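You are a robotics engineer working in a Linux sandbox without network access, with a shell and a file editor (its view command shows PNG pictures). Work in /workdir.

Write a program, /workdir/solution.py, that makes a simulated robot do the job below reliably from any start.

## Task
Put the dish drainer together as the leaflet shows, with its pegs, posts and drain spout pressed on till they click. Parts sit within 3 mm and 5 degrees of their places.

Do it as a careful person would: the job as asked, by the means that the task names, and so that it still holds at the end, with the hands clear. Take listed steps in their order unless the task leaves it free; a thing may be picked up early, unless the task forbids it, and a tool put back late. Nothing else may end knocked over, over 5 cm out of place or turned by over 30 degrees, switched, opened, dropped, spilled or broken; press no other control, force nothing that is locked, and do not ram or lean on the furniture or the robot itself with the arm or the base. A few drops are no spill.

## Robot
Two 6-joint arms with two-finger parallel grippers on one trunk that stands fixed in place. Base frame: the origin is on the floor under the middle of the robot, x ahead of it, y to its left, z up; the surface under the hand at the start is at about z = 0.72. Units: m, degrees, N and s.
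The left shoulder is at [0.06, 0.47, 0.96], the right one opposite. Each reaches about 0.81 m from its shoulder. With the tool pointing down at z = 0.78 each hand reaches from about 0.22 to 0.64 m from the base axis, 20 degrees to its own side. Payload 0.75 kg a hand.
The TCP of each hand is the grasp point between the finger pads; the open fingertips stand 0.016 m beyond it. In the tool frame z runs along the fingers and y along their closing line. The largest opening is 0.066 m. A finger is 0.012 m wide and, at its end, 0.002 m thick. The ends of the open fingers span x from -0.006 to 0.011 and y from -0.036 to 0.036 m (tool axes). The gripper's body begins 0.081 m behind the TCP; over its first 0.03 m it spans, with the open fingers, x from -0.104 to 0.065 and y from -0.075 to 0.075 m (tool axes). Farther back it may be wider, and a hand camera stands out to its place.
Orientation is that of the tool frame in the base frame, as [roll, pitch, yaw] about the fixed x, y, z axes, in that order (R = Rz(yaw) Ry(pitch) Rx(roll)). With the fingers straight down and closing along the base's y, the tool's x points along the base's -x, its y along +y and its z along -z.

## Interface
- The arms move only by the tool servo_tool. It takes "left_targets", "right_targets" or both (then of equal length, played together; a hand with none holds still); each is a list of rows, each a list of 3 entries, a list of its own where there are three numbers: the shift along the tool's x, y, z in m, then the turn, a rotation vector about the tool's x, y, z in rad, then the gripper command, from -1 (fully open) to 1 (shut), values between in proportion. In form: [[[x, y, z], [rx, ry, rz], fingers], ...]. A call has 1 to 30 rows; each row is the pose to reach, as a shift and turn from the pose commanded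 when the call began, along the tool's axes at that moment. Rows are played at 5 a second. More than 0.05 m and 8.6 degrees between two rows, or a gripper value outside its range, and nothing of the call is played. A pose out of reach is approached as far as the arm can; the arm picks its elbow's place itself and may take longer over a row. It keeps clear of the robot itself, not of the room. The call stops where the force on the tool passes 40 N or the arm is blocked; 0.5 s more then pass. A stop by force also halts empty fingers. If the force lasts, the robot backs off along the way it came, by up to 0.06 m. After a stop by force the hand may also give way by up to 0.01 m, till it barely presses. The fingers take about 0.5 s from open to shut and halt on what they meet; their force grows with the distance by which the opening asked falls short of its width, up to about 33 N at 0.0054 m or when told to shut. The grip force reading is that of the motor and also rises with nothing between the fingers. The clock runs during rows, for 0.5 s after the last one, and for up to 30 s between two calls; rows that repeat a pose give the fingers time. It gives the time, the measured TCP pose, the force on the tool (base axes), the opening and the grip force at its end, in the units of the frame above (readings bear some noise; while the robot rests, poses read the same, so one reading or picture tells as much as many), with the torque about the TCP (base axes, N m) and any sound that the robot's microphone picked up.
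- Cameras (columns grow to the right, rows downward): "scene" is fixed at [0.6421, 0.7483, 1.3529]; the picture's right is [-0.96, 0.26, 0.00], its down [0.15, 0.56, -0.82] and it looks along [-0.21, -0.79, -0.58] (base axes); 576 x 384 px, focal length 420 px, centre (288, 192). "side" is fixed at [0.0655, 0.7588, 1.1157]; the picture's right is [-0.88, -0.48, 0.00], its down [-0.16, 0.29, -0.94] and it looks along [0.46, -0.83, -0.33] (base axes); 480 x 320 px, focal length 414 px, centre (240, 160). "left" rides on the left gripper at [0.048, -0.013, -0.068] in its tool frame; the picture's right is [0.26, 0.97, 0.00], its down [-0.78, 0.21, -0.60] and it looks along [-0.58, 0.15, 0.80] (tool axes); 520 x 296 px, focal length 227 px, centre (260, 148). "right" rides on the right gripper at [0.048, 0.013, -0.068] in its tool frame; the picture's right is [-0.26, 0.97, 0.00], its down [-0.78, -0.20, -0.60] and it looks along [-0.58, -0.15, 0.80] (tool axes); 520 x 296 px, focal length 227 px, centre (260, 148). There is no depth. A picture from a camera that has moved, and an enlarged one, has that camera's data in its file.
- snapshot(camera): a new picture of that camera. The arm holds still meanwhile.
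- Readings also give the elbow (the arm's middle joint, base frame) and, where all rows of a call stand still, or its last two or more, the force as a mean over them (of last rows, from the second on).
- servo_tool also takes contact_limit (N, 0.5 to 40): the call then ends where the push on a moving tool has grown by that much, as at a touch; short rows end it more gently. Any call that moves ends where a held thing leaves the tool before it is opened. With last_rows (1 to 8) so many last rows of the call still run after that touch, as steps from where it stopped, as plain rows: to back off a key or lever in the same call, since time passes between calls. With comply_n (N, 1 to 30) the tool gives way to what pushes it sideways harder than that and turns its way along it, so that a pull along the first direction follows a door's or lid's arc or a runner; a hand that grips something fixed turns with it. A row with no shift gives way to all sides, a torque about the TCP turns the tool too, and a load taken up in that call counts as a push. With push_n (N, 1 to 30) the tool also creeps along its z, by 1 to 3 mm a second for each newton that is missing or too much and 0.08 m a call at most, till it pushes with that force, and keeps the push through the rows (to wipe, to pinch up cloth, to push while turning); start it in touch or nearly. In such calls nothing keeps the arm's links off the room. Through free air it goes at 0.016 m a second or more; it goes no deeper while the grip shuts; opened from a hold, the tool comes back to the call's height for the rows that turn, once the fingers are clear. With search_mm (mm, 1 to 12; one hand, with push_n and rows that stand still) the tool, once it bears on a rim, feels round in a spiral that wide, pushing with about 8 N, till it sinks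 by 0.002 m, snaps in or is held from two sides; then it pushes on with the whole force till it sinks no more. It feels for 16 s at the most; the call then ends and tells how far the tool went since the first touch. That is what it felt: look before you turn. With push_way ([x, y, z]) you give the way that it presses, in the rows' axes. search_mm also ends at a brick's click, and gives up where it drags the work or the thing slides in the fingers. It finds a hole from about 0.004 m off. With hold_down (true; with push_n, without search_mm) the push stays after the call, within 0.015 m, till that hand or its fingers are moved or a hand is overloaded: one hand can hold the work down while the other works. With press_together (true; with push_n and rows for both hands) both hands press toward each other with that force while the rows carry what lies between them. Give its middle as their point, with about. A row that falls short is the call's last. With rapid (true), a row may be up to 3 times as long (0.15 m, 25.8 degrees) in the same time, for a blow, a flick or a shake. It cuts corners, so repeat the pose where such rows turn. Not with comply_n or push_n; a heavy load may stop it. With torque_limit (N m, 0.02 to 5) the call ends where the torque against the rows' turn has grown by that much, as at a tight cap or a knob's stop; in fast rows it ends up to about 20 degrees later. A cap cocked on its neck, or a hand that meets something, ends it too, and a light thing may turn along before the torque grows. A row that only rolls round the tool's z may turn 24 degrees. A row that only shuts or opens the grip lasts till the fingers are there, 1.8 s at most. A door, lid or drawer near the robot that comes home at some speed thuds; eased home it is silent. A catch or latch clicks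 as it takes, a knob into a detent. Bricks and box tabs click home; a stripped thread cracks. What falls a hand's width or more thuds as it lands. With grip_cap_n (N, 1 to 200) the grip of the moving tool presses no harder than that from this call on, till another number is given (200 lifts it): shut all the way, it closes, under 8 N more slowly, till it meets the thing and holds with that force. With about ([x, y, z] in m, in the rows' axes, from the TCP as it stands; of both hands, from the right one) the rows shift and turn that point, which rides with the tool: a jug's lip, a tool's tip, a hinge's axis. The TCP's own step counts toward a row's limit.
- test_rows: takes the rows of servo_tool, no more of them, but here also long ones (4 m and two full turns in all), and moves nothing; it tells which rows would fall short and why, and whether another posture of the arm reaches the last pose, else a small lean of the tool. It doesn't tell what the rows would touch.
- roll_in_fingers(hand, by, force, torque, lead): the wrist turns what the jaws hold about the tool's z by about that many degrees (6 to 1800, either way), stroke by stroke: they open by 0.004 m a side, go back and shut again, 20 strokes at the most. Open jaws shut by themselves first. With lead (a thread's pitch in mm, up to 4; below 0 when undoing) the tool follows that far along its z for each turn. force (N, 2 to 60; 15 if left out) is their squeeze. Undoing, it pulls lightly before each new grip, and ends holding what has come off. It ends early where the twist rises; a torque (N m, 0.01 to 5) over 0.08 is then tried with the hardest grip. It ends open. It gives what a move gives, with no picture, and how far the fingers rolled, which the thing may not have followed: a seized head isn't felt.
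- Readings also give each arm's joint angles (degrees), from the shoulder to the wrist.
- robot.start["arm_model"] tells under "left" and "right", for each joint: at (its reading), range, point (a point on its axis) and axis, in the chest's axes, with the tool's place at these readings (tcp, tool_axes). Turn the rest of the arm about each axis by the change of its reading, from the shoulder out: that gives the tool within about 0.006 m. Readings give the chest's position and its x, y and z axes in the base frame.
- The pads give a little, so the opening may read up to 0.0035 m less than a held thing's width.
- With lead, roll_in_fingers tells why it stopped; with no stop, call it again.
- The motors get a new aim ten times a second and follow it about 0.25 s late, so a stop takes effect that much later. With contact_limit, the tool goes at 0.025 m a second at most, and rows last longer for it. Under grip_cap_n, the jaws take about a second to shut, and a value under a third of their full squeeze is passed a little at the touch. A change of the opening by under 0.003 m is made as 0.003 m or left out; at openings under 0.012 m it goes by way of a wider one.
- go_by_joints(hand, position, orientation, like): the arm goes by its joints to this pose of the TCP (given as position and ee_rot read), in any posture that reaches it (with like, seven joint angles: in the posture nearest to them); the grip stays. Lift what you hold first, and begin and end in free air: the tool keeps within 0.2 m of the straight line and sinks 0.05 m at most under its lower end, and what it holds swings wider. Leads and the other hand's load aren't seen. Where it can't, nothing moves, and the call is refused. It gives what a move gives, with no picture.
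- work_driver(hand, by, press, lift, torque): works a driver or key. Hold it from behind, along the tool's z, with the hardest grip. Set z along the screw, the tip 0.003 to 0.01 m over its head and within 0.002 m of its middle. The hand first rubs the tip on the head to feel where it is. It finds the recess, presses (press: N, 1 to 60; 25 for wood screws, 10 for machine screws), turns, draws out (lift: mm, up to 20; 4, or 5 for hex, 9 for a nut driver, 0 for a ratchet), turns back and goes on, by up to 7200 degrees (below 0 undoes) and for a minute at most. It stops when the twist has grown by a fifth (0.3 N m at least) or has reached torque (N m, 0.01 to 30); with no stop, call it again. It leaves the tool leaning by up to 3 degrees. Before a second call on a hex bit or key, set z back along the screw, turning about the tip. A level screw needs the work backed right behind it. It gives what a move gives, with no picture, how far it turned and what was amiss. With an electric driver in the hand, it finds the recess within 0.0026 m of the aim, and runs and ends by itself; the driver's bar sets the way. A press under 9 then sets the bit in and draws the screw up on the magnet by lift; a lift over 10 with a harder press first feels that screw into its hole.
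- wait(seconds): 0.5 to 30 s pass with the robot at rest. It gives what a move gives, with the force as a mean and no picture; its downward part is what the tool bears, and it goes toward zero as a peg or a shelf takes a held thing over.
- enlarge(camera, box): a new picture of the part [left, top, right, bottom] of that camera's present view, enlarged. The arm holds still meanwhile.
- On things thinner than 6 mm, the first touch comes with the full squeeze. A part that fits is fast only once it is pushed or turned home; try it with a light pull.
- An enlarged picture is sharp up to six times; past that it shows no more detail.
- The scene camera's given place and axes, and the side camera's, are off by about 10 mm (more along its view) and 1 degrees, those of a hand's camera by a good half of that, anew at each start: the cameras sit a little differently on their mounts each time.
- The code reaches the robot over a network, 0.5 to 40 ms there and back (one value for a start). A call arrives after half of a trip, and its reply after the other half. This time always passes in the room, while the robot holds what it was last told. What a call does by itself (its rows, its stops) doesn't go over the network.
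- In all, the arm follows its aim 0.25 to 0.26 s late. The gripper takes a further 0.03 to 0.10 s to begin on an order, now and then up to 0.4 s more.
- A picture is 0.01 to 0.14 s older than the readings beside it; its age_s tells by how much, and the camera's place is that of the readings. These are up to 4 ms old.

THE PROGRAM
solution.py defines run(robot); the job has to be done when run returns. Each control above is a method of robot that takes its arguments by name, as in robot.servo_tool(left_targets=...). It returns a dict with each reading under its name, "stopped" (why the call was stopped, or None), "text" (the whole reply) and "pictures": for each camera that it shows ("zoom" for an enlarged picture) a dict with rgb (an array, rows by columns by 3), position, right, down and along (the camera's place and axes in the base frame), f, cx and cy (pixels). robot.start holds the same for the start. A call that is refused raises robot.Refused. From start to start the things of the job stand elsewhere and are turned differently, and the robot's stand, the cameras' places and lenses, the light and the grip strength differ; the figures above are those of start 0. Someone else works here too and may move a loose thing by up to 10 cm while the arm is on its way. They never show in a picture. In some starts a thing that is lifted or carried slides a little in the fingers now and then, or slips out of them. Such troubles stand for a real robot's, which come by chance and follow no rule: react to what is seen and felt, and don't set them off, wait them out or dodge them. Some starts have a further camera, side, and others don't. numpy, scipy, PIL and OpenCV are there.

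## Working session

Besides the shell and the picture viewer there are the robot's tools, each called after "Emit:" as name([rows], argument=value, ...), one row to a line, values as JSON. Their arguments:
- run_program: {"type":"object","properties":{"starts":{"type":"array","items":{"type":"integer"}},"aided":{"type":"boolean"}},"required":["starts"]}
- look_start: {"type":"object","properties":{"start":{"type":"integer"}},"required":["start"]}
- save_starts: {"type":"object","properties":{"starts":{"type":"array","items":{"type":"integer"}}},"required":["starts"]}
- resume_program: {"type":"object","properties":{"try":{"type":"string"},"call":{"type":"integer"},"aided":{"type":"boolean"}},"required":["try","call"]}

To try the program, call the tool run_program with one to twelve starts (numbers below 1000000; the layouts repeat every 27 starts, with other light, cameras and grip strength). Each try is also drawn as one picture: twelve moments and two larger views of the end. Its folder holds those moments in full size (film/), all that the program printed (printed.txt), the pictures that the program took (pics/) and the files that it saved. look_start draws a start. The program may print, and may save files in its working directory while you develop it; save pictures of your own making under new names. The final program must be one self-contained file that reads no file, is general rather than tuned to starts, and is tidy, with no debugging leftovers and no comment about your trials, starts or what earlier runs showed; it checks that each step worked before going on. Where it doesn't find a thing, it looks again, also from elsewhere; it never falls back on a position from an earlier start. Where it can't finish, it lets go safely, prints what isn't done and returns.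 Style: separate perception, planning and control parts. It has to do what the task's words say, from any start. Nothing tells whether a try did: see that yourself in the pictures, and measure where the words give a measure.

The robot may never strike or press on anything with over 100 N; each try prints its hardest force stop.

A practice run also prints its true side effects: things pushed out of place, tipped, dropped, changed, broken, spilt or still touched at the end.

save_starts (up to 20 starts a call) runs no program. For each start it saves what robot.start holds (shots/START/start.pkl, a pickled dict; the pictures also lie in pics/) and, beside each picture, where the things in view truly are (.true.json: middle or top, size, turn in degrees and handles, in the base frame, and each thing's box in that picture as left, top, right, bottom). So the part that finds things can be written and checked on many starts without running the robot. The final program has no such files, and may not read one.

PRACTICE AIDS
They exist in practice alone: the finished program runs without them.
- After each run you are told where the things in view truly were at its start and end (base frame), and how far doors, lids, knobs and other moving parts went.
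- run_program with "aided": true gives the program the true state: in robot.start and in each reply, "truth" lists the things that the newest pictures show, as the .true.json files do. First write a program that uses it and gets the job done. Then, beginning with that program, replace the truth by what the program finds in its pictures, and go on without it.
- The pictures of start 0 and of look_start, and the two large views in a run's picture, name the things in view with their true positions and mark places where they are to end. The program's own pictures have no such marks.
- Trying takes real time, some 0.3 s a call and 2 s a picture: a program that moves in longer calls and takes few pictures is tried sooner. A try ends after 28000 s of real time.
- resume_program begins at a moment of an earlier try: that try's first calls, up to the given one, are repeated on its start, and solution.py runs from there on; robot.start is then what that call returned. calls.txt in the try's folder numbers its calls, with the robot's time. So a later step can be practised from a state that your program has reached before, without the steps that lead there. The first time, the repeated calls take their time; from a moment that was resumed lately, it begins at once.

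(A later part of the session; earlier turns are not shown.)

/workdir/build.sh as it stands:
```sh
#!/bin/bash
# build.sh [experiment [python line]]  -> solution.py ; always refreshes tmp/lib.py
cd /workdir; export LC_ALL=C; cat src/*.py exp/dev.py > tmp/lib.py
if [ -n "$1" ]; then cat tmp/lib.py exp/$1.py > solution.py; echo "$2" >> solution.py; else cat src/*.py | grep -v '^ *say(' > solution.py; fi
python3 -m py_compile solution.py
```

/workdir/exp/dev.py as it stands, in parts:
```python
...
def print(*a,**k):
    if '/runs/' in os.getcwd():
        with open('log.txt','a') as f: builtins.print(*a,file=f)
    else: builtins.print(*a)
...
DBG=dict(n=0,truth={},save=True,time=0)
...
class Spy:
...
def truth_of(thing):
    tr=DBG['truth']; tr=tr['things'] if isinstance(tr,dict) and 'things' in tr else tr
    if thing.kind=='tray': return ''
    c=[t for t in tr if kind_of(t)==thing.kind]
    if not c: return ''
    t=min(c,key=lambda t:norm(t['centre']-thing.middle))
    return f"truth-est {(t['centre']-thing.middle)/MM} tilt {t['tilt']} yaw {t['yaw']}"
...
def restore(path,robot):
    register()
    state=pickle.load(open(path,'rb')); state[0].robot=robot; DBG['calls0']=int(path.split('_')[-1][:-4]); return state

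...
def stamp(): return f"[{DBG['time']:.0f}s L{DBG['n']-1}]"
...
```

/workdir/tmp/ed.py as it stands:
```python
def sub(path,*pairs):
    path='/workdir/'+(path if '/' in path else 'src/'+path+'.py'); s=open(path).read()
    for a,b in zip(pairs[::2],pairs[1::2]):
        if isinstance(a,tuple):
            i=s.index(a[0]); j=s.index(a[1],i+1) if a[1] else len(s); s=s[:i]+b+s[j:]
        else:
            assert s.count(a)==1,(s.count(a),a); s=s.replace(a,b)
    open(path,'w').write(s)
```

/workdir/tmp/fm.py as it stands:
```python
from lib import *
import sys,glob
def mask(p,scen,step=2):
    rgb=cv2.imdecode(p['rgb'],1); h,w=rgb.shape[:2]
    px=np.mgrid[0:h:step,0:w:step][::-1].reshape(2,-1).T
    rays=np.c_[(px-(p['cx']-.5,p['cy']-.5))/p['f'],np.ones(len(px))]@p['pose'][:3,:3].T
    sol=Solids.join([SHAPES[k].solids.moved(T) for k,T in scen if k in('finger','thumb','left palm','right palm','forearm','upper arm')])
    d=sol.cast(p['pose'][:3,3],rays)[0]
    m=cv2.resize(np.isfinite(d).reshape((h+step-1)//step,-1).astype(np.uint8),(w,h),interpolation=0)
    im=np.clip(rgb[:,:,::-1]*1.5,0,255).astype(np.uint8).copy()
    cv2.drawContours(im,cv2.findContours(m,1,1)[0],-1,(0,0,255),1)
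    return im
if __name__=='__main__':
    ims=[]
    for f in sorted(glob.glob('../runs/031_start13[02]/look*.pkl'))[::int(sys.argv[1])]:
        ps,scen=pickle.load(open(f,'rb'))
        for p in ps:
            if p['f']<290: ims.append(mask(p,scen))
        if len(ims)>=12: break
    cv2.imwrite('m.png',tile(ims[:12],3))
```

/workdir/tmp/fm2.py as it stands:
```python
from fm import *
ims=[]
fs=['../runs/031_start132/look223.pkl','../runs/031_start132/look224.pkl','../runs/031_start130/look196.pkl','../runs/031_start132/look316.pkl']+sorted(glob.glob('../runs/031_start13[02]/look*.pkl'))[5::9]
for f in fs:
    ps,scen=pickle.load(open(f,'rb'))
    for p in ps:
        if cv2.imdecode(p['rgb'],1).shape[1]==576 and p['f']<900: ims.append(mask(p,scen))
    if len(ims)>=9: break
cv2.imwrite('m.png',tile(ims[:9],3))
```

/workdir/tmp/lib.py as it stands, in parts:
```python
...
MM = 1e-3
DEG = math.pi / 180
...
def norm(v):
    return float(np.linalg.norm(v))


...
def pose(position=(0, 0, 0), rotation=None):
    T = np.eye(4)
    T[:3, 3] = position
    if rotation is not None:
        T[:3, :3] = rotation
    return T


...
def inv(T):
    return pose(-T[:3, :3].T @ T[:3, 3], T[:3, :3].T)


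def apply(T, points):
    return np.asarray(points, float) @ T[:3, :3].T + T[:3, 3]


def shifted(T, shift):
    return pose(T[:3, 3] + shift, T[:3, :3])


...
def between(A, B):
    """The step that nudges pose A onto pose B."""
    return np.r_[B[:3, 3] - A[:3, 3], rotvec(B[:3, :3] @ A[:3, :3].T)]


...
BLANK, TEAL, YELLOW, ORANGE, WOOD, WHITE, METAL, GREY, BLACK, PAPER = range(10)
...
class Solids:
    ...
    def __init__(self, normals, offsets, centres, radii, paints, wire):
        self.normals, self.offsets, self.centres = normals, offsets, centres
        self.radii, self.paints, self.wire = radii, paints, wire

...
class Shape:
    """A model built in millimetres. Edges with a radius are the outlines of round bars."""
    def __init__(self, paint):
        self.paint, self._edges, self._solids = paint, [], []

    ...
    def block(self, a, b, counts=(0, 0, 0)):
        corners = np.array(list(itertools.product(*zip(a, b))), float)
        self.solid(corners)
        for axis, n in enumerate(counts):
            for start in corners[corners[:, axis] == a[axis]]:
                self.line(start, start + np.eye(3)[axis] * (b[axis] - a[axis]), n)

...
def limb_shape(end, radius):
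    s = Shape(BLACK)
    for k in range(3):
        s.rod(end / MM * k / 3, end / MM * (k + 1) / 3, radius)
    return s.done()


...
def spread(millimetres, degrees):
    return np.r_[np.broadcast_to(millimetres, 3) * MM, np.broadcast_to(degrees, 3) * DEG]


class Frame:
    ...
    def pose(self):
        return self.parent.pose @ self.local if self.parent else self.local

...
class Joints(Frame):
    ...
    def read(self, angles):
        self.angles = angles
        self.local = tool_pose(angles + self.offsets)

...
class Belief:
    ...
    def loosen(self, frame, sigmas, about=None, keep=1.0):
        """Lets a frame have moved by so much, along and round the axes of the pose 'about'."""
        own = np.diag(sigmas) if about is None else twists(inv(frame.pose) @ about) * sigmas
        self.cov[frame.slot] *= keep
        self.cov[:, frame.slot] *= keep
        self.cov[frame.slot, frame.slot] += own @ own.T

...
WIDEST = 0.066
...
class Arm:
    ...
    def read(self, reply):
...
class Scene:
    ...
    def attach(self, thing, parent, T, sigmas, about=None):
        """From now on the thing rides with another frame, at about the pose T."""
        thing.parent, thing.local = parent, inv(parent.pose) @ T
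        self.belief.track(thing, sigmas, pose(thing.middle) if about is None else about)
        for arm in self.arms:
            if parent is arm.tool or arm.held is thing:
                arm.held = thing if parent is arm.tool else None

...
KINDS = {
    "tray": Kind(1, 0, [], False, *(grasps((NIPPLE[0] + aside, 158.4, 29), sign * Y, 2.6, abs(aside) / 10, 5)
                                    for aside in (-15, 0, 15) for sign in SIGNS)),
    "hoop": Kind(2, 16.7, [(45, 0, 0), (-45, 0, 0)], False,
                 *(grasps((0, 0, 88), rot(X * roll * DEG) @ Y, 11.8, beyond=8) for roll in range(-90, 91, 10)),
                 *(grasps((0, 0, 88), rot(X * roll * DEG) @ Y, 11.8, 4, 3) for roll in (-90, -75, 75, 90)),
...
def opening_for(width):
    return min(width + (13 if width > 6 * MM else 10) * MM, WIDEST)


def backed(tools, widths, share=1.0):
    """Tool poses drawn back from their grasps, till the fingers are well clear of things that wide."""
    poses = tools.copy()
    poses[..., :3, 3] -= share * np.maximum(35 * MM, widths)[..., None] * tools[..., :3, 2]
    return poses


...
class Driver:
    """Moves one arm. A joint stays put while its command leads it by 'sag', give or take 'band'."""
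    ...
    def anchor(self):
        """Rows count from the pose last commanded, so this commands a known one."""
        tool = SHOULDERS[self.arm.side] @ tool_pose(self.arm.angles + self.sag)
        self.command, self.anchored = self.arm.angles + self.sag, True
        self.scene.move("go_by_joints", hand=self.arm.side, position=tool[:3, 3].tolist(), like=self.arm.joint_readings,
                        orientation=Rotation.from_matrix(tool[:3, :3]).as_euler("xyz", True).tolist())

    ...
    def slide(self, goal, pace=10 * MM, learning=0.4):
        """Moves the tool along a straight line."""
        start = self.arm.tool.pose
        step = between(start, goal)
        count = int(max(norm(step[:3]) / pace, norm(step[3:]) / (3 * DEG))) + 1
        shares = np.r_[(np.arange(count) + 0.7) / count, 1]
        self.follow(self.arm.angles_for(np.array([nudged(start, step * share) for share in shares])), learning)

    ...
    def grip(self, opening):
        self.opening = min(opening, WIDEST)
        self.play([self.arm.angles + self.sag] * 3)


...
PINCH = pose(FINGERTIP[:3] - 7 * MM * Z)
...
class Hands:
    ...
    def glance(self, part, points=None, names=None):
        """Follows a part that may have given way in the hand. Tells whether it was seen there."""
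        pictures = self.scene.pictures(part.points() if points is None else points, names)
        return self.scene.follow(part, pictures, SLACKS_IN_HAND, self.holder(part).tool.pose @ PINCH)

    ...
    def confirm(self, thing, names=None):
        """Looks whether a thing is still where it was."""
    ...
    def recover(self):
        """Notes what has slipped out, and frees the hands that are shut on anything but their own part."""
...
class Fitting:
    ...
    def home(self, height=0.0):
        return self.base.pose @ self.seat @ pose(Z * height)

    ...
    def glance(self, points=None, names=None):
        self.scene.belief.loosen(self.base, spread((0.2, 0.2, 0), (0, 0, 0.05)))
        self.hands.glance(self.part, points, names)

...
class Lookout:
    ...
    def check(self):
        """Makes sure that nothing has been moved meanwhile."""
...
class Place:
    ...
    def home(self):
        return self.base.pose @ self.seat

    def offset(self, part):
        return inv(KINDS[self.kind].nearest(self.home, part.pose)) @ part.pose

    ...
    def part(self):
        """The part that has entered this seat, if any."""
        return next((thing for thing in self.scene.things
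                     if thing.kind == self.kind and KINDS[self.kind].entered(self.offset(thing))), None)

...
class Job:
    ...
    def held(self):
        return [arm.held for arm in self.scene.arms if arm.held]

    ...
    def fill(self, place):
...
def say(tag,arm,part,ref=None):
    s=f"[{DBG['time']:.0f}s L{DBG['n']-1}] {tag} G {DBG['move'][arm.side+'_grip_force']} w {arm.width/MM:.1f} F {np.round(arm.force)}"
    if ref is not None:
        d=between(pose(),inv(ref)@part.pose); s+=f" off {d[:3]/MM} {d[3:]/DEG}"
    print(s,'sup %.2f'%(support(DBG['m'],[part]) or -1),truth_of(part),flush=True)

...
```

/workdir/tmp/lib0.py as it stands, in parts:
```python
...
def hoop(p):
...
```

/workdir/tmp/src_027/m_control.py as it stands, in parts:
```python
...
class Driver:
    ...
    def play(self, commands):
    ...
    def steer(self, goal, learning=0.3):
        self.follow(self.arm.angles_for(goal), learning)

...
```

```bash
cd /workdir/tmp; cp -r ../src src_031; python3 - <<'E'
from ed import sub
sub('d_models','''def limb_shape(end, radius):
    s = Shape(BLACK)
''','''def limb_shape(end, radius):
    """A link of an arm, with the housing of the joint that it starts from."""
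    s = Shape(BLACK)
    s.block((-30, -54, -28), (75, 54, 28))
''')
sub('m_control','''    def __init__(self, scene, arm):
        self.scene, self.arm = scene, arm
''','''    def __init__(self, scene, arm, team):
        self.scene, self.arm, self.team = scene, arm, team
''','''        """Rows count from the pose last commanded, so this commands a known one."""''','''        """Rows count from the pose last commanded, so this commands a known one. A stop unsettles it for both arms."""''',
'''                self.command, self.anchored = self.arm.angles, False
                raise''','''                for driver in self.team.values() if reply["stopped"] else [self]:
                    driver.command, driver.anchored = driver.arm.angles, False
                raise''')
sub('n_skill','''        self.scene, self.planner = scene, planner
        self.drivers = {arm: Driver(scene, arm) for arm in scene.arms}
        for driver in self.drivers.values():
            driver.anchor()
''','''        self.scene, self.planner, self.drivers = scene, planner, {}
        for arm in scene.arms:
            self.drivers[arm] = Driver(scene, arm, self.drivers)
            self.drivers[arm].anchor()
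''')
sub('p_task',('    def done(self):','        offset, share'),'''    def claim(self):
        """A part that was lost from sight and has turned up in this seat rides with the base again."""
        if (part := self.part) and part.parent is self.scene.table and self.base in self.scene.things:
            self.scene.attach(part, self.base, part.pose, spread(0.5, 1))

    def done(self):
        """Whether a part sits well; after several tries, whether it is within the job's bounds at all.
        A click may go unheard, so a part that stays home after two full presses counts as fast, too."""
        if not (part := self.part) or part.parent is not self.base:
            return False
        if KINDS[self.kind].clicks and (self.clicked or self.presses < 2):
            return self.clicked
''','''        afresh = place.tries % 4 == 0 and not entered
''','''        afresh = place.tries % 4 == 0 and not entered
        if not entered:
            place.presses, place.clicked = 0, False
''','''            part, hopeful = place.part, place.tries < self.MOST_TRIES
            if not part:
                return place if hopeful else None
            if hopeful and not place.done() and self.held() in ([], [part]):
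''','''            if not (part := place.part):
                return place if place.tries < self.MOST_TRIES else None
            if place.tries < 2 * self.MOST_TRIES and not place.done() and self.held() in ([], [part]):
''','''                self.lookout.check()
''','''                self.lookout.check()
                for place in self.places:
                    place.claim()
''')
E
cd ..; ./build.sh; cd tmp; python3 fm2.py; ls ../runs/031_start132/ck_*; cat ../exp/drop.py | head -40
```

```text
../runs/031_start132/ck_0hoop_1705.pkl
../runs/031_start132/ck_0hoop_1739.pkl
../runs/031_start132/ck_0hoop_1768.pkl
../runs/031_start132/ck_0hoop_1803.pkl
../runs/031_start132/ck_0hoop_2039.pkl
../runs/031_start132/ck_0hoop_2767.pkl
../runs/031_start132/ck_0hoop_294.pkl
../runs/031_start132/ck_10post_1397.pkl
../runs/031_start132/ck_10post_1869.pkl
../runs/031_start132/ck_1hoop_1364.pkl
../runs/031_start132/ck_1hoop_1608.pkl
../runs/031_start132/ck_1hoop_1640.pkl
../runs/031_start132/ck_1hoop_1671.pkl
../runs/031_start132/ck_1hoop_2075.pkl
../runs/031_start132/ck_1hoop_380.pkl
../runs/031_start132/ck_1hoop_560.pkl
../runs/031_start132/ck_1hoop_595.pkl
../runs/031_start132/ck_1hoop_635.pkl
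../runs/031_start132/ck_2hoop_2103.pkl
../runs/031_start132/ck_2hoop_2134.pkl
../runs/031_start132/ck_2hoop_454.pkl
../runs/031_start132/ck_2hoop_523.pkl
../runs/031_start132/ck_3hoop_2172.pkl
../runs/031_start132/ck_3hoop_667.pkl
../runs/031_start132/ck_3hoop_704.pkl
../runs/031_start132/ck_4peg_777.pkl
../runs/031_start132/ck_5peg_875.pkl
../runs/031_start132/ck_6peg_956.pkl
../runs/031_start132/ck_7cup_1049.pkl
../runs/031_start132/ck_7cup_1076.pkl
../runs/031_start132/ck_8divider_1155.pkl
../runs/031_start132/ck_8divider_1830.pkl
../runs/031_start132/ck_9spout_1257.pkl
../runs/031_start132/ck_9spout_1524.pkl
../runs/031_start132/ck_9spout_1928.pkl
../runs/031_start132/ck_9spout_2203.pkl
def _ck(self,place):
    self.scene.robot and checkpoint(f'{self.places.index(place)}{place.kind}',self.scene.robot,self.scene,self)
before(Job,'fill',_ck)
def run(robot):
    robot=Spy(robot); DBG['truth']=robot.start.get('truth',[]); t0=time.time()
    try:
        if RESUME:
            job=restore(RESUME,robot)[1]; Lookout.survey=lambda self:None
        else: job=Job(robot)
        if ONLY is not None and not RESUME: job.places=[job.places[k] for k in ONLY]
        def quit(self,r):
            DBG['troubles']=DBG.get('troubles',0)+bool(sys.exc_info()[0])
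            if DBG['troubles']>MAXT: raise RuntimeError('dev abort')
        wrap_method(Hands,'recover',quit)
        job.work(); job.finish()
    except Exception:
        import traceback; print(traceback.format_exc())
    print('real',time.time()-t0)
import sys
MAXT=6
RESUME=None
ONLY=None
DROPPED={}
def _drop(self,r,part):
    if part.kind not in DROPPED:
        DROPPED[part.kind]=part; arm=self.holder(part); d=self.drivers[arm]
        if start_number()%2: d.slide(shifted(arm.tool.pose,np.array([-0.012,0.004,0.01])))
        print(stamp(),'INJECT drop',part.kind)
        self.scene.robot.servo_tool(**{arm.side+'_targets':[[[0,0,0],[0,0,0],max(1-2*(arm.width+0.008)/WIDEST,-1)]]*5})
        d.opening=arm.width+0.008; d.slide(shifted(arm.tool.pose,Z*0.02)); d.grip(0.0); self.review(part)
wrap_method(Hands,'lift',_drop)
_spares=Job.spares
Job.spares=lambda self,kind:[t for t in _spares(self,kind) if t is DROPPED.get(kind,t)]
_next=Job.next_place
def _np(self):
    self.places=[p for p in self.places if p.tries<5 or p.done() or print('HOPELESS',p.kind,truth_of(DROPPED.get(p.kind) or self.scene.first(p.kind)))]
    return _next(self)
Job.next_place=_np
wrap_method(Lookout,'survey',lambda self,r:LOOKOUTS.__delitem__(slice(3,None)))
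```

View /workdir/tmp/m.png

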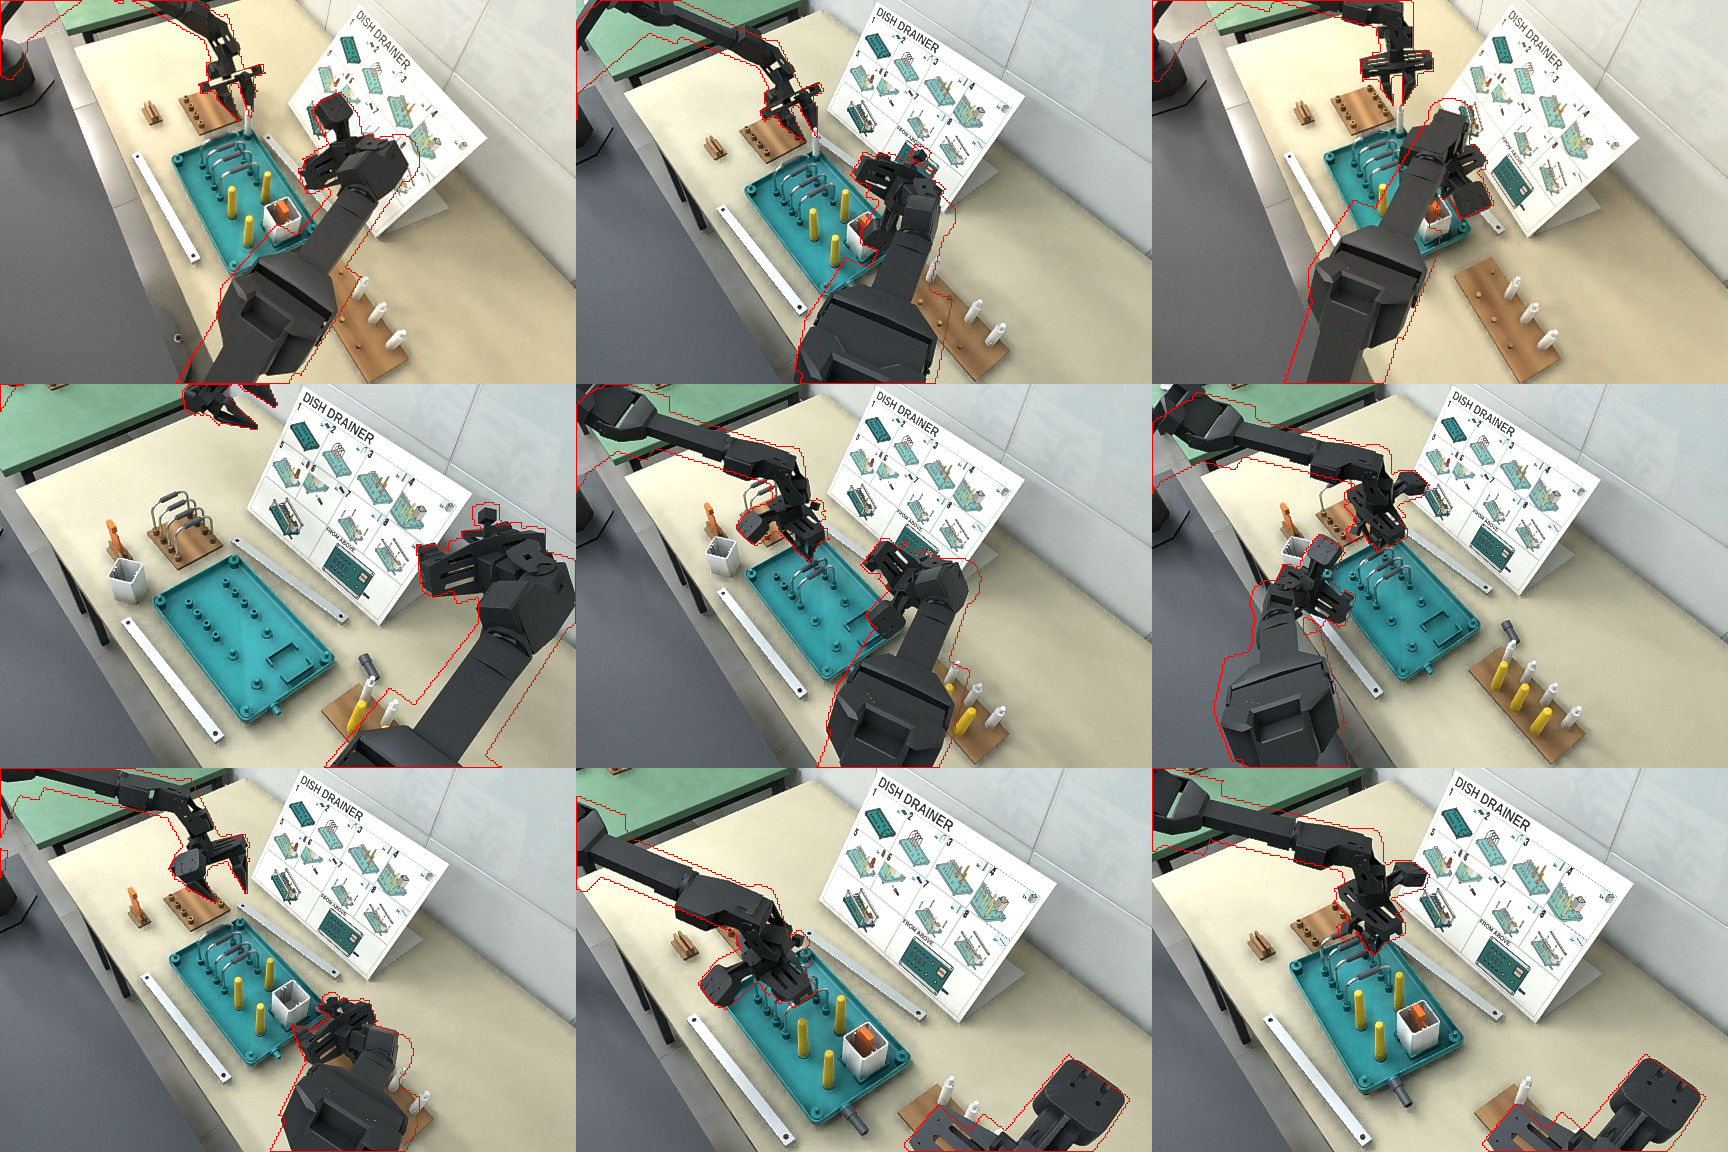

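```bash
cd /workdir; sed -i 's/(75, 54, 28))/(62, 54, 28))/' src/d_models.py
python3 - <<'E'
s=open('exp/dev.py').read()
s=s.replace("state[0].robot=robot; DBG","state[0].robot=robot; [setattr(d,'team',state[1].hands.drivers) for d in state[1].hands.drivers.values()]; DBG")
open('exp/dev.py','w').write(s)
E
cat > exp/hoop.py <<'E'
RESUME=None
def st(tag,hands,arm,part,place):
    d=between(pose(),place.offset(part)); t=inv(place.home)@arm.tool.pose@PINCH
    top=apply(inv(place.home)@part.pose,np.array([0,0,.088]))
    print(stamp(),f'{tag:6s} foot',d[:3]/MM,'tilt %.1f'%(d[3]/DEG),'top y %.1f'%(top[1]/MM),'pinch',t[:3,3]/MM,'w %.1f'%(arm.width/MM),np.round(arm.force),truth_of(part).split(']')[-1])
def let_go(self, arm, onto=None):
    driver, width, part, place = self.drivers[arm], arm.width, arm.held, DBG['place']
    self.glance(part); st('shut',self,arm,part,place)
    driver.grip(width + 5.5 * MM)
    self.scene.attach(arm.held, onto or self.scene.table, arm.held.pose, spread(1, 2))
    self.confirm(part); st('ajar',self,arm,part,place)
    driver.grip(opening_for(width))
    self.confirm(part); st('open',self,arm,part,place)
    driver.slide(backed(arm.tool.pose, width), 7 * MM)
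    self.confirm(part); st('away',self,arm,part,place)
Hands.let_go=let_go
def run(robot):
    robot=Spy(robot); DBG['truth']=robot.start.get('truth',[]); t0=time.time()
    try:
        job=restore(RESUME,robot)[1]
        for k in range(10):
            place=DBG['place']=job.places[2-k%3]
            job.hands.confirm(place.part); print('----',2-k%3); job.fill(place)
    except Exception:
        import traceback; print(traceback.format_exc())
    print('real',time.time()-t0)
E
./build.sh hoop "RESUME='/workdir/runs/031_start132/ck_2hoop_523.pkl'"
```

```text
(no output)
```

Emit:
resume_program(try="031_start132", call=523, aided=true)

```text
start 132: the program ran to its end; ended at 768 s after 460 calls; force stops 0; side effects: none; picture: runs/032_start132/film.png
truly, at the start (base frame, m): plate hoop middle [0.49, 0.33, 0.775], turned -90.0 degrees; plate hoop middle [0.49, 0.298, 0.775], turned -90.0 degrees; plate hoop middle [0.49, 0.266, 0.775], turned -90.0 degrees; plate hoop middle [0.49, 0.234, 0.775], turned -90.0 degrees; cutlery cup middle [0.617, 0.342, 0.757], turned -48.0 degrees; orange divider middle [0.35, 0.33, 0.774], turned -90.0 degrees; side rail middle [0.28, 0.067, 0.726], turned -87.0 degrees; side rail middle [0.589, -0.018, 0.726], turned -84.0 degrees; yellow tumbler peg middle [0.484, -0.268, 0.778], turned -90.0 degrees; yellow tumbler peg middle [0.484, -0.32, 0.778], turned -90.0 degrees; yellow tumbler peg middle [0.484, -0.372, 0.778], turned -90.0 degrees; white corner post middle [0.536, -0.242, 0.772], turned -90.0 degrees; white corner post middle [0.536, -0.294, 0.772], turned -90.0 degrees; white corner post middle [0.536, -0.346, 0.772], turned -90.0 degrees; white corner post middle [0.536, -0.398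, 0.772], turned -90.0 degrees; grey drain spout middle [0.584, -0.35, 0.73], turned -180.0 degrees
truly, at the end (base frame, m): plate hoop middle [0.49, 0.33, 0.775], turned -90.0 degrees; plate hoop middle [0.441, 0.078, 0.783], turned 90.0 degrees; plate hoop middle [0.441, 0.05, 0.783], turned 90.0 degrees; plate hoop middle [0.441, 0.014, 0.783], turned 90.0 degrees; cutlery cup middle [0.617, 0.342, 0.757], turned -48.0 degrees; orange divider middle [0.35, 0.33, 0.774], turned -90.0 degrees; side rail middle [0.28, 0.067, 0.726], turned -87.0 degrees; side rail middle [0.589, -0.018, 0.726], turned -84.0 degrees; yellow tumbler peg middle [0.484, -0.268, 0.778], turned -90.0 degrees; yellow tumbler peg middle [0.484, -0.32, 0.778], turned -90.0 degrees; yellow tumbler peg middle [0.484, -0.372, 0.778], turned -90.0 degrees; white corner post middle [0.536, -0.242, 0.772], turned -90.0 degrees; white corner post middle [0.536, -0.294, 0.772], turned -90.0 degrees; white corner post middle [0.536, -0.346, 0.772], turned -90.0 degrees; white corner post middle [0.536, -0.398, 0.772], turned -90.0 degrees; grey drain spout middle [0.584, -0.35, 0.73], turned -180.0 degrees
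```

```bash
cd /workdir; grep -v "follow\|WAIT\|sink \|DONE\|NOT YET" runs/032_start132/log.txt | sed 's/^\[[^]]*\]//' | cut -c1-135
```

```text
---- 2
 sunk G 32.9 w 10.9 F [ 6. -4. -2.] off [ 0.   -0.58  0.4 ] [-1.75  0.28  0.04] sup 0.66 truth-est [-1.85  3.55 -1.94] tilt 2 yaw 90.0
 shut   foot [-0.44  0.58  0.07] tilt -0.8 top y -1.8 pinch [ 0.25 -3.28 87.3 ] w 10.9 [-1.  0.  3.]  tilt 1 yaw 90.0
 ajar   foot [-0.13  0.62 -0.03] tilt -0.1 top y -0.8 pinch [ 0.58 -3.16 87.19] w 16.8 [-1.  1. -1.]  tilt 1 yaw 90.0
 open   foot [-0.24  0.64 -0.18] tilt 0.1 top y -0.5 pinch [ 0.76 -3.3  87.4 ] w 23.8 [-2.  2.  1.]  tilt 0 yaw 90.0
 away   foot [-0.36  0.38 -0.08] tilt -0.1 top y -0.5 pinch [  1.36  24.79 105.14] w 23.8 [ 8. -4. -5.]  tilt 0 yaw 90.0
---- 1
 sunk G 33.3 w 10.5 F [-8.  8. -0.] off [-0.31  0.37  1.98] [2.96 0.   0.13] sup 0.65 truth-est [-1.49  4.29 -1.57] tilt 3 yaw 90.0
 shut   foot [ 0.22 -0.32  1.26] tilt 0.0 top y 0.4 pinch [ 0.05  0.47 88.13] w 10.5 [-9. 11.  0.]  tilt 0 yaw 90.0
 ajar   foot [ 0.43 -0.3  -0.03] tilt 0.0 top y 0.4 pinch [ 1.16 -0.81 89.5 ] w 15.4 [ 2. -0.  0.]  tilt 0 yaw 90.0
 open   foot [ 0.51 -0.39 -0.09] tilt -0.1 top y 0.3 pinch [ 1.15 -0.76 91.41] w 23.4 [-7. 10. -1.]  tilt 0 yaw 90.0
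 away   foot [ 0.3  -0.49 -0.13] tilt -0.1 top y 0.3 pinch [  0.75  -0.63 120.22] w 23.4 [ 0.  1. -4.]  tilt 0 yaw 90.0
---- 0
 sunk G 33.2 w 10.9 F [3. 3. 3.] off [-0.59  0.2  -0.12] [1.17 0.03 0.15] sup 0.67 truth-est [-1.54  4.5  -1.64] tilt 1 yaw 90.0
 shut   foot [-0.52  0.01 -0.16] tilt 0.9 top y 1.3 pinch [ 1.45  1.38 86.82] w 10.9 [ 8. 10.  1.]  tilt 1 yaw 90.0
 ajar   foot [-0.35  0.4  -0.13] tilt 2.0 top y 2.7 pinch [ 1.14  0.59 86.1 ] w 16.8 [-6. -8. -1.]  tilt 2 yaw 90.0
 open   foot [0.   0.76 0.03] tilt 4.6 top y 6.3 pinch [ 1.52  0.56 86.73] w 23.8 [-7. -8.  0.]  tilt 5 yaw 90.0
 away   foot [-0.08  0.89  0.02] tilt 4.9 top y 6.6 pinch [ -4.15  -7.44 112.69] w 23.8 [10. 10. -3.]  tilt 5 yaw 90.0
---- 2
 sunk G 32.7 w 10.1 F [-5.  4.  0.] off [-0.12  1.11  0.16] [5.25 0.12 0.08] sup 0.67 truth-est [-2.3   4.13 -1.66] tilt 5 yaw 90.0
 shut   foot [-0.23 -0.11 -0.09] tilt 1.0 top y 1.7 pinch [-0.45  1.7  84.11] w 10.1 [-4.  6.  2.]  tilt 1 yaw 90.0
 ajar   foot [ 0.28 -0.28 -0.05] tilt -0.2 top y -0.0 pinch [-0.82  1.99 83.11] w 15.0 [-3.  3.  0.]  tilt 0 yaw 90.0
 open   foot [0.2  0.07 0.  ] tilt -0.5 top y -0.8 pinch [-1.37  2.75 83.1 ] w 23.1 [-8.  8.  2.]  tilt 0 yaw 90.0
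 away   foot [-0.13  0.1  -0.09] tilt 0.0 top y -0.1 pinch [ -2.42   3.6  106.62] w 23.1 [-0.  1. -5.]  tilt 0 yaw 90.0
---- 1
 sunk G 32.8 w 10.9 F [-0.  1.  1.] off [ 0.32 -0.49 -0.05] [-0.43 -0.05  0.13] sup 0.70 truth-est [-2.07  4.23 -1.68] tilt 0 yaw 90.0
 shut   foot [-0.32  0.49 -0.03] tilt -0.4 top y -1.0 pinch [ 0.32 -1.4  86.09] w 10.9 [ 3. -2.  0.]  tilt 0 yaw 90.0
 ajar   foot [-0.13  0.49 -0.12] tilt 1.7 top y 2.2 pinch [-0.4  -0.71 85.21] w 16.8 [-8.  8.  0.]  tilt 2 yaw 90.0
 open   foot [ 0.28  0.62 -0.01] tilt 4.0 top y 5.6 pinch [-0.06 -0.42 85.26] w 23.8 [-3.  3. -0.]  tilt 4 yaw 90.0
 away   foot [-0.1   0.56 -0.05] tilt 4.0 top y 5.5 pinch [ -4.45   4.15 110.47] w 23.8 [-0. -1. -5.]  tilt 4 yaw 90.0
---- 0
 sunk G 33.1 w 10.5 F [-3. -3.  0.] off [-0.07  0.39  0.3 ] [ 4.49  0.1  -0.  ] sup 0.69 truth-est [-2.63  3.96 -1.9 ] tilt 5 yaw 90.0
 shut   foot [ 0.28 -0.14  0.  ] tilt 1.4 top y 2.3 pinch [ 1.6   2.62 86.88] w 10.5 [ 7. 11. -1.]  tilt 2 yaw 90.0
 ajar   foot [ 0.25 -0.03 -0.11] tilt 0.7 top y 1.0 pinch [ 1.8   3.18 86.93] w 15.4 [-2. -2.  0.]  tilt 1 yaw 90.0
 open   foot [-0.13  1.02 -0.01] tilt 5.2 top y 7.0 pinch [ 2.92  3.79 87.48] w 23.4 [2. 2. 1.]  tilt 5 yaw 90.0
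 away   foot [-0.    0.97 -0.03] tilt 5.2 top y 6.9 pinch [ -3.99  -6.6  115.08] w 23.4 [ 8.  9. -3.]  tilt 5 yaw 90.0
---- 2
 sunk G 32.7 w 10.5 F [ 1. -1.  2.] off [-0.3   0.46  0.07] [ 0.07 -0.18  0.43] sup 0.70 truth-est [-2.26  4.4  -1.7 ] tilt 0 yaw 90.0
 shut   foot [-0.2   0.46 -0.06] tilt 0.1 top y -0.4 pinch [ 1.19 -1.31 85.68] w 10.5 [ 6. -4.  1.]  tilt 0 yaw 90.0
 ajar   foot [-0.52  0.25 -0.07] tilt -0.4 top y -0.8 pinch [ 1.74 -1.45 85.52] w 15.4 [ 3. -3.  2.]  tilt 0 yaw 90.0
 open   foot [-0.17  0.47 -0.01] tilt 0.1 top y -0.4 pinch [ 1.15 -1.4  85.3 ] w 23.4 [-1.  2.  1.]  tilt 0 yaw 90.0
 away   foot [-0.41  0.39 -0.06] tilt -0.1 top y -0.5 pinch [ -2.64  10.02 110.35] w 23.4 [ 7. -7. -3.]  tilt 0 yaw 90.0
---- 1
 sunk G 33.1 w 10.9 F [-2.  2. -0.] off [ 0.29  0.72 -0.04] [ 4.85 -0.52  0.07] sup 0.67 truth-est [-3.01  4.7  -1.46] tilt 5 yaw 90.0
 shut   foot [-0.36 -0.11  0.18] tilt 0.5 top y 0.9 pinch [-0.75  1.31 86.04] w 10.9 [-11.  14.   2.]  tilt 1 yaw 90.0
 ajar   foot [-0.06  0.03 -0.14] tilt 2.4 top y 3.6 pinch [-1.28  1.99 86.07] w 16.8 [-8. 10. -1.]  tilt 3 yaw 90.0
 open   foot [-0.09  0.06 -0.15] tilt 2.4 top y 3.6 pinch [-1.67  1.96 86.24] w 23.8 [-8.  9. -1.]  tilt 3 yaw 90.0
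 away   foot [-0.15  0.35 -0.13] tilt 2.6 top y 3.6 pinch [ -0.14  -1.28 108.43] w 23.8 [  9. -11.  -2.]  tilt 3 yaw 90.0
---- 0
 sunk G 32.8 w 10.5 F [2. 2. 1.] off [-0.17  1.05 -0.15] [ 4.62  0.07 -0.05] sup 0.68 truth-est [-2.69  5.1  -1.36] tilt 5 yaw 90.0
 shut   foot [ 0.19  0.1  -0.12] tilt 1.2 top y 1.7 pinch [ 1.56  2.44 85.92] w 10.5 [ 8. 11. -0.]  tilt 2 yaw 90.0
 ajar   foot [ 0.07 -0.21 -0.19] tilt -2.2 top y -3.2 pinch [ 1.78  1.11 83.52] w 16.4 [ 6.  7. -1.]  tilt 2 yaw 90.0
 open   foot [ 0.1  -0.32 -0.14] tilt -2.3 top y -3.2 pinch [ 2.14  1.42 83.61] w 23.4 [3. 2. 0.]  tilt 2 yaw 90.0
 away   foot [-0.09 -0.19 -0.12] tilt -2.2 top y -3.2 pinch [ -4.16  -9.33 110.05] w 23.4 [ 8.  9. -2.]  tilt 2 yaw 90.0
---- 2
 sunk G 33.1 w 10.9 F [-5.  4. -0.] off [-0.37 -0.54  0.  ] [-1.13  0.07  0.26] sup 0.68 truth-est [-2.43  4.42 -1.54] tilt 1 yaw 90.0
 shut   foot [-0.5   0.35 -0.05] tilt -0.6 top y -1.2 pinch [ 0.02 -1.36 87.1 ] w 10.9 [ 8. -8.  1.]  tilt 1 yaw 90.0
 ajar   foot [-0.1  -0.11 -0.  ] tilt -2.0 top y -3.0 pinch [-0.5  -0.91 87.06] w 16.8 [-6.  5.  0.]  tilt 2 yaw 90.0
 open   foot [ 0.02  0.02 -0.02] tilt -1.9 top y -2.9 pinch [-0.55 -0.87 87.49] w 23.8 [-7.  7.  1.]  tilt 2 yaw 90.0
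 away   foot [-0.26 -0.02  0.  ] tilt -2.0 top y -3.0 pinch [ -3.57   4.96 113.57] w 23.8 [-1. -1. -4.]  tilt 2 yaw 90.0
real 528.9147684574127
```

```bash
cd /workdir/tmp; python3 - <<'E'
from ed import sub
sub('m_control',('    def grip(self, opening):',None),'''    def grip(self, opening, relax=True):
        """Sets the fingers, while the joints stop pressing or else are left just as they are."""
        self.opening = min(opening, WIDEST)
        self.play([self.arm.angles + self.sag if relax else self.command] * 3)


''')
sub('n_skill','''    def withdraw(self):''','''    def balance(self):
        """Lets go of a hoop. Its feet are small, so it is nudged between barely opened fingers till it stands by itself."""
        part, driver, width, grasp = self.part, self.driver, self.arm.width, inv(self.part.local)

        def lean():
            """How far the place of the grasp stands aside from above the feet."""
            across = self.home()[:3, 1]
            return across * (across @ part.pose[:3, 2]) * (grasp @ PINCH)[2, 3]

        for _ in range(4):
            driver.grip(0.0)
            self.glance()
            say("shut", self.arm, self.part, self.home())
            if norm(lean()) < 0.8 * MM:
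                break
            driver.steer(shifted(self.arm.tool.pose, -lean()), 0.2)
        driver.grip(width + 3.5 * MM, relax=False)
        self.scene.attach(part, self.base, part.pose, spread(1, 2))
        for _ in range(4):
            self.hands.confirm(part)
            say("ajar", self.arm, self.part, self.home())
            if norm(lean()) < 0.8 * MM:
                break
            driver.steer(shifted(self.arm.tool.pose, -0.8 * lean()), 0.2)
            self.scene.belief.loosen(part, spread(0.3, 1.5))
        driver.grip(opening_for(width), relax=False)
        driver.slide(backed(self.arm.tool.pose, width), 7 * MM)

    def withdraw(self):''','''        self.hands.let_go(self.arm, self.base)
        self.hands.recover()''','''        if self.part.kind == "hoop":
            self.balance()
        else:
            self.hands.let_go(self.arm, self.base)
        self.hands.recover()''')
E
cd ..; tail -c 200 src/m_control.py | od -c | tail -3; tail -c 100 tmp/src_031/m_control.py | od -c | tail -3; sed -i 's/^Hands.let_go=let_go//; s/range(10)/range(12)/' exp/hoop.py; ./build.sh hoop "RESUME='/workdir/runs/031_start132/ck_2hoop_523.pkl'"
```

```text
0000260   s   e       s   e   l   f   .   c   o   m   m   a   n   d   ]
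0000300       *       3   )  \n  \n  \n
0000310
0000120       +       s   e   l   f   .   s   a   g   ]       *       3
0000140   )  \n  \n  \n
0000144
```

Emit:
resume_program(try="031_start132", call=523, aided=true)

```text
start 132: the program ran to its end; ended at 835 s after 538 calls; force stops 0; side effects: none; picture: runs/033_start132/film.png
truly, at the start (base frame, m): plate hoop middle [0.49, 0.33, 0.775], turned -90.0 degrees; plate hoop middle [0.49, 0.298, 0.775], turned -90.0 degrees; plate hoop middle [0.49, 0.266, 0.775], turned -90.0 degrees; plate hoop middle [0.49, 0.234, 0.775], turned -90.0 degrees; cutlery cup middle [0.617, 0.342, 0.757], turned -48.0 degrees; orange divider middle [0.35, 0.33, 0.774], turned -90.0 degrees; side rail middle [0.28, 0.067, 0.726], turned -87.0 degrees; side rail middle [0.589, -0.018, 0.726], turned -84.0 degrees; yellow tumbler peg middle [0.484, -0.268, 0.778], turned -90.0 degrees; yellow tumbler peg middle [0.484, -0.32, 0.778], turned -90.0 degrees; yellow tumbler peg middle [0.484, -0.372, 0.778], turned -90.0 degrees; white corner post middle [0.536, -0.242, 0.772], turned -90.0 degrees; white corner post middle [0.536, -0.294, 0.772], turned -90.0 degrees; white corner post middle [0.536, -0.346, 0.772], turned -90.0 degrees; white corner post middle [0.536, -0.398, 0.772], turned -90.0 degrees; grey drain spout middle [0.584, -0.35, 0.73], turned -180.0 degrees
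truly, at the end (base frame, m): plate hoop middle [0.49, 0.33, 0.775], turned -90.0 degrees; plate hoop middle [0.44, 0.079, 0.783], turned 90.0 degrees; plate hoop middle [0.441, 0.049, 0.783], turned 90.0 degrees; plate hoop middle [0.44, 0.014, 0.783], turned 90.0 degrees; cutlery cup middle [0.617, 0.342, 0.757], turned -48.0 degrees; orange divider middle [0.35, 0.33, 0.774], turned -90.0 degrees; side rail middle [0.28, 0.067, 0.726], turned -87.0 degrees; side rail middle [0.589, -0.018, 0.726], turned -84.0 degrees; yellow tumbler peg middle [0.484, -0.268, 0.778], turned -90.0 degrees; yellow tumbler peg middle [0.484, -0.32, 0.778], turned -90.0 degrees; yellow tumbler peg middle [0.484, -0.372, 0.778], turned -90.0 degrees; white corner post middle [0.536, -0.242, 0.772], turned -90.0 degrees; white corner post middle [0.536, -0.294, 0.772], turned -90.0 degrees; white corner post middle [0.536, -0.346, 0.772], turned -90.0 degrees; white corner post middle [0.536, -0.398, 0.772], turned -90.0 degrees; grey drain spout middle [0.584, -0.35, 0.73], turned -180.0 degrees
```

```bash
cd /workdir; grep -v "follow\|WAIT\|sink \|sunk" runs/033_start132/log.txt | sed 's/^\[[^]]*\]//; s/G [-0-9.]* //; s/F \[[^]]*\]//; s/truth-est \[[^]]*\]//; s/yaw.*//; s/sup [0-9.]*//' | cut -c1-135
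```

```text
---- 2
 shut w 10.9  off [0.07 0.54 0.54] [-0.12  0.23  0.02]   tilt 0 
 ajar w 14.7  off [-0.13 -0.42  0.04] [-3.89  0.06  0.12]   tilt 4 
 ajar w 14.7  off [-0.18 -0.29 -0.  ] [-2.84  0.08  0.05]   tilt 3 
 ajar w 14.7  off [-0.19 -0.24 -0.02] [-2.06  0.01  0.03]   tilt 2 
 ajar w 14.7  off [-0.42 -0.26  0.17] [-0.47  0.33  0.29]   tilt 1 
 DONE hoop [-0.26 -0.19 -0.03] [-0.05  0.14  0.17]  tilt 0 
---- 1
 shut w 10.9  off [ 0.4   0.14 -0.13] [ 0.36 -0.07  0.33]   tilt 1 
 ajar w 14.7  off [ 0.45 -0.02 -0.23] [ 1.45 -0.12  0.22]   tilt 2 
 ajar w 14.7  off [ 0.35 -0.1  -0.25] [-1.28 -0.24  0.11]   tilt 0 
 ajar w 14.7  off [ 0.34 -0.33 -0.3 ] [-0.51 -0.24  0.09]   tilt 0 
 DONE hoop [ 0.19 -0.07 -0.2 ] [-0.26 -0.06  0.2 ]  tilt 0 
---- 0
 shut w 10.5  off [0.14 0.79 0.54] [0.17 0.05 0.01]   tilt 0 
 ajar w 13.6  off [ 0.31  0.39 -0.17] [-0.05 -0.04  0.18]   tilt 0 
 DONE hoop [ 0.33  0.48 -0.18] [-0.03 -0.02  0.18]  tilt 0 
---- 2
 shut w 10.5  off [-0.11  0.47 -0.04] [-0.64  0.16  0.08]   tilt 1 
 shut w 10.5  off [-0.07  0.39 -0.04] [-0.74  0.09  0.04]   tilt 1 
 shut w 10.5  off [-0.13  0.3  -0.04] [-0.72  0.16  0.14]   tilt 1 
 shut w 10.5  off [-0.13  0.15 -0.05] [-0.79  0.12  0.14]   tilt 1 
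 ajar w 13.6  off [-0.16  0.5   0.19] [0.5  0.38 0.3 ]   tilt 0 
 DONE hoop [ 0.03  0.12 -0.05] [0.12 0.06 0.25]  tilt 0 
---- 1
 shut w 10.5  off [0.25 0.28 0.2 ] [0.42 0.37 0.12]   tilt 0 
 ajar w 13.6  off [ 0.2   0.15 -0.15] [0.01 0.18 0.22]   tilt 0 
 NOT YET hoop [0.3  0.72 0.02] [ 4.63 -0.26  0.03]  tilt 5 
---- 0
 shut w 10.9  off [ 0.11 -0.53  1.09] [-0.64 -0.26 -0.07]   tilt 1 
 shut w 10.9  off [ 0.53 -0.38  0.43] [-0.55 -0.34  0.01]   tilt 1 
 shut w 10.9  off [ 0.05  0.06 -0.12] [-0.48 -0.1   0.14]   tilt 0 
 ajar w 14.7  off [ 0.07 -0.25 -0.12] [-0.43 -0.08  0.07]   tilt 0 
 DONE hoop [-0.03 -0.18 -0.14] [-0.1   0.02  0.02]  tilt 0 
---- 2
 shut w 10.5  off [ 0.48 -0.21  0.23] [ 0.12  0.02 -0.15]   tilt 0 
 ajar w 13.6  off [ 0.32 -0.34 -0.06] [-0.2   0.02 -0.2 ]   tilt 0 
 DONE hoop [ 0.18  0.03 -0.02] [ 1.64  0.1  -0.04]  tilt 2 
---- 1
 shut w 10.9  off [ 0.24 -0.6   0.49] [ 0.08 -0.38  0.47]   tilt 0 
 ajar w 14.7  off [ 0.01 -0.03 -0.14] [-0.27 -0.4   0.29]   tilt 0 
 DONE hoop [-0.21  0.02 -0.15] [-0.22 -0.09  0.07]  tilt 0 
---- 0
 shut w 10.9  off [-0.5   0.59 -0.17] [0.52 0.04 0.2 ]   tilt 1 
 ajar w 14.7  off [-0.53  0.61 -0.16] [0.5  0.08 0.2 ]   tilt 0 
 DONE hoop [-0.47  0.53 -0.14] [ 0.46 -0.02  0.19]  tilt 0 
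---- 2
 shut w 10.5  off [ 0.41 -0.12  0.66] [0.19 0.11 0.04]   tilt 0 
 ajar w 13.6  off [ 0.78 -0.41 -0.09] [-0.37 -0.43  0.02]   tilt 0 
 DONE hoop [ 0.45 -0.09 -0.05] [ 1.33 -0.11  0.06]  tilt 2 
---- 1
 shut w 10.5  off [-0.37 -0.18 -0.21] [-0.07  0.17  0.22]   tilt 0 
 ajar w 13.6  off [-0.2  -0.11 -0.07] [-0.08 -0.03  0.21]   tilt 0 
 NOT YET hoop [-0.03  0.64 -0.02] [ 4.27 -0.19  0.23]  tilt 4 
---- 0
 shut w 10.9  off [ 0.01 -0.54 -0.11] [ 0.19 -0.15  0.15]   tilt 0 
 ajar w 14.7  off [ 0.11 -0.67 -0.11] [-0.29 -0.28  0.04]   tilt 0 
 DONE hoop [-0.03 -0.54 -0.15] [-0.19 -0.04  0.15]  tilt 0 
real 694.6382553577423
```

```bash
cd /workdir/tmp; python3 - <<'E'
from ed import sub
sub('n_skill',('    def balance(self):','    def withdraw(self):'),'''    def balance(self):
        """Lets go of a hoop. Its feet are small, so it is nudged between barely opened fingers till it stands by itself."""
        part, driver, width = self.part, self.driver, self.arm.width
        ajar, wide, height = width + 3.5 * MM, opening_for(width), (inv(part.local) @ PINCH)[2, 3]

        def lean():
            across = self.home()[:3, 1]
            return across * (across @ part.pose[:3, 2]) * height

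        for _ in range(3):
            driver.grip(0.0)
            self.glance()
            say("shut", self.arm, self.part, self.home())
            if norm(lean()) < 1 * MM:
                break
            driver.steer(shifted(self.arm.tool.pose, -lean()), 0.2)
        driver.grip(ajar, relax=False)
        self.scene.attach(part, self.base, part.pose, spread(1, 1))
        for _ in range(10):
            self.scene.belief.loosen(part, spread(0.3, 1.5))
            self.hands.confirm(part)
            say("ajar", self.arm, self.part, self.home())
            upright = norm(lean()) < 1 * MM
            if upright and driver.opening == wide:
                break
            if upright or driver.opening == wide:
                driver.grip(wide if upright else ajar, relax=False)
            else:
                driver.steer(shifted(self.arm.tool.pose, -0.8 * lean()), 0.2)

''','''            self.balance()
        else:
            self.hands.let_go(self.arm, self.base)
''','''            self.balance()
        self.hands.let_go(self.arm, self.base)
''')
sub('n_skill','''    def let_go(self, arm, onto=None):''','''    def back_off(self, arm, width):
        self.drivers[arm].grip(opening_for(width))
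        self.drivers[arm].slide(backed(arm.tool.pose, width), 7 * MM)

    def let_go(self, arm, onto=None):''','''        driver, width = self.drivers[arm], arm.width
        if arm.held:
            driver.grip(width + 5.5 * MM)
            self.scene.attach(arm.held, onto or self.scene.table, arm.held.pose, spread(1, 2))
        driver.grip(opening_for(width))
        driver.slide(backed(arm.tool.pose, width), 7 * MM)
''','''        width = arm.width
        if arm.held:
            self.drivers[arm].grip(width + 5.5 * MM)
            self.scene.attach(arm.held, onto or self.scene.table, arm.held.pose, spread(1, 2))
        self.back_off(arm, width)
''','''            self.balance()
        self.hands.let_go(self.arm, self.base)
''','''            self.balance()
        else:
            self.hands.let_go(self.arm, self.base)
''','''-0.8 * lean()), 0.2)

''','''-0.8 * lean()), 0.2)
        self.hands.back_off(self.arm, width)

''')
E
cd ..; ./build.sh hoop "RESUME='/workdir/runs/031_start132/ck_2hoop_523.pkl'"
```

```text
(no output)
```

Emit:
resume_program(try="031_start132", call=523, aided=true)

```text
start 132: the program ran to its end; ended at 980 s after 791 calls; force stops 0; side effects: none; picture: runs/034_start132/film.png
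truly, at the start (base frame, m): plate hoop middle [0.49, 0.33, 0.775], turned -90.0 degrees; plate hoop middle [0.49, 0.298, 0.775], turned -90.0 degrees; plate hoop middle [0.49, 0.266, 0.775], turned -90.0 degrees; plate hoop middle [0.49, 0.234, 0.775], turned -90.0 degrees; cutlery cup middle [0.617, 0.342, 0.757], turned -48.0 degrees; orange divider middle [0.35, 0.33, 0.774], turned -90.0 degrees; side rail middle [0.28, 0.067, 0.726], turned -87.0 degrees; side rail middle [0.589, -0.018, 0.726], turned -84.0 degrees; yellow tumbler peg middle [0.484, -0.268, 0.778], turned -90.0 degrees; yellow tumbler peg middle [0.484, -0.32, 0.778], turned -90.0 degrees; yellow tumbler peg middle [0.484, -0.372, 0.778], turned -90.0 degrees; white corner post middle [0.536, -0.242, 0.772], turned -90.0 degrees; white corner post middle [0.536, -0.294, 0.772], turned -90.0 degrees; white corner post middle [0.536, -0.346, 0.772], turned -90.0 degrees; white corner post middle [0.536, -0.398, 0.772], turned -90.0 degrees; grey drain spout middle [0.584, -0.35, 0.73], turned -180.0 degrees
truly, at the end (base frame, m): plate hoop middle [0.49, 0.33, 0.775], turned -90.0 degrees; plate hoop middle [0.44, 0.078, 0.783], turned 90.0 degrees; plate hoop middle [0.44, 0.048, 0.783], turned 90.0 degrees; plate hoop middle [0.44, 0.014, 0.783], turned 90.0 degrees; cutlery cup middle [0.617, 0.342, 0.757], turned -48.0 degrees; orange divider middle [0.35, 0.33, 0.774], turned -90.0 degrees; side rail middle [0.28, 0.067, 0.726], turned -87.0 degrees; side rail middle [0.589, -0.018, 0.726], turned -84.0 degrees; yellow tumbler peg middle [0.484, -0.268, 0.778], turned -90.0 degrees; yellow tumbler peg middle [0.484, -0.32, 0.778], turned -90.0 degrees; yellow tumbler peg middle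 [0.484, -0.372, 0.778], turned -90.0 degrees; white corner post middle [0.536, -0.242, 0.772], turned -90.0 degrees; white corner post middle [0.536, -0.294, 0.772], turned -90.0 degrees; white corner post middle [0.536, -0.346, 0.772], turned -90.0 degrees; white corner post middle [0.536, -0.398, 0.772], turned -90.0 degrees; grey drain spout middle [0.584, -0.35, 0.73], turned -180.0 degrees
```

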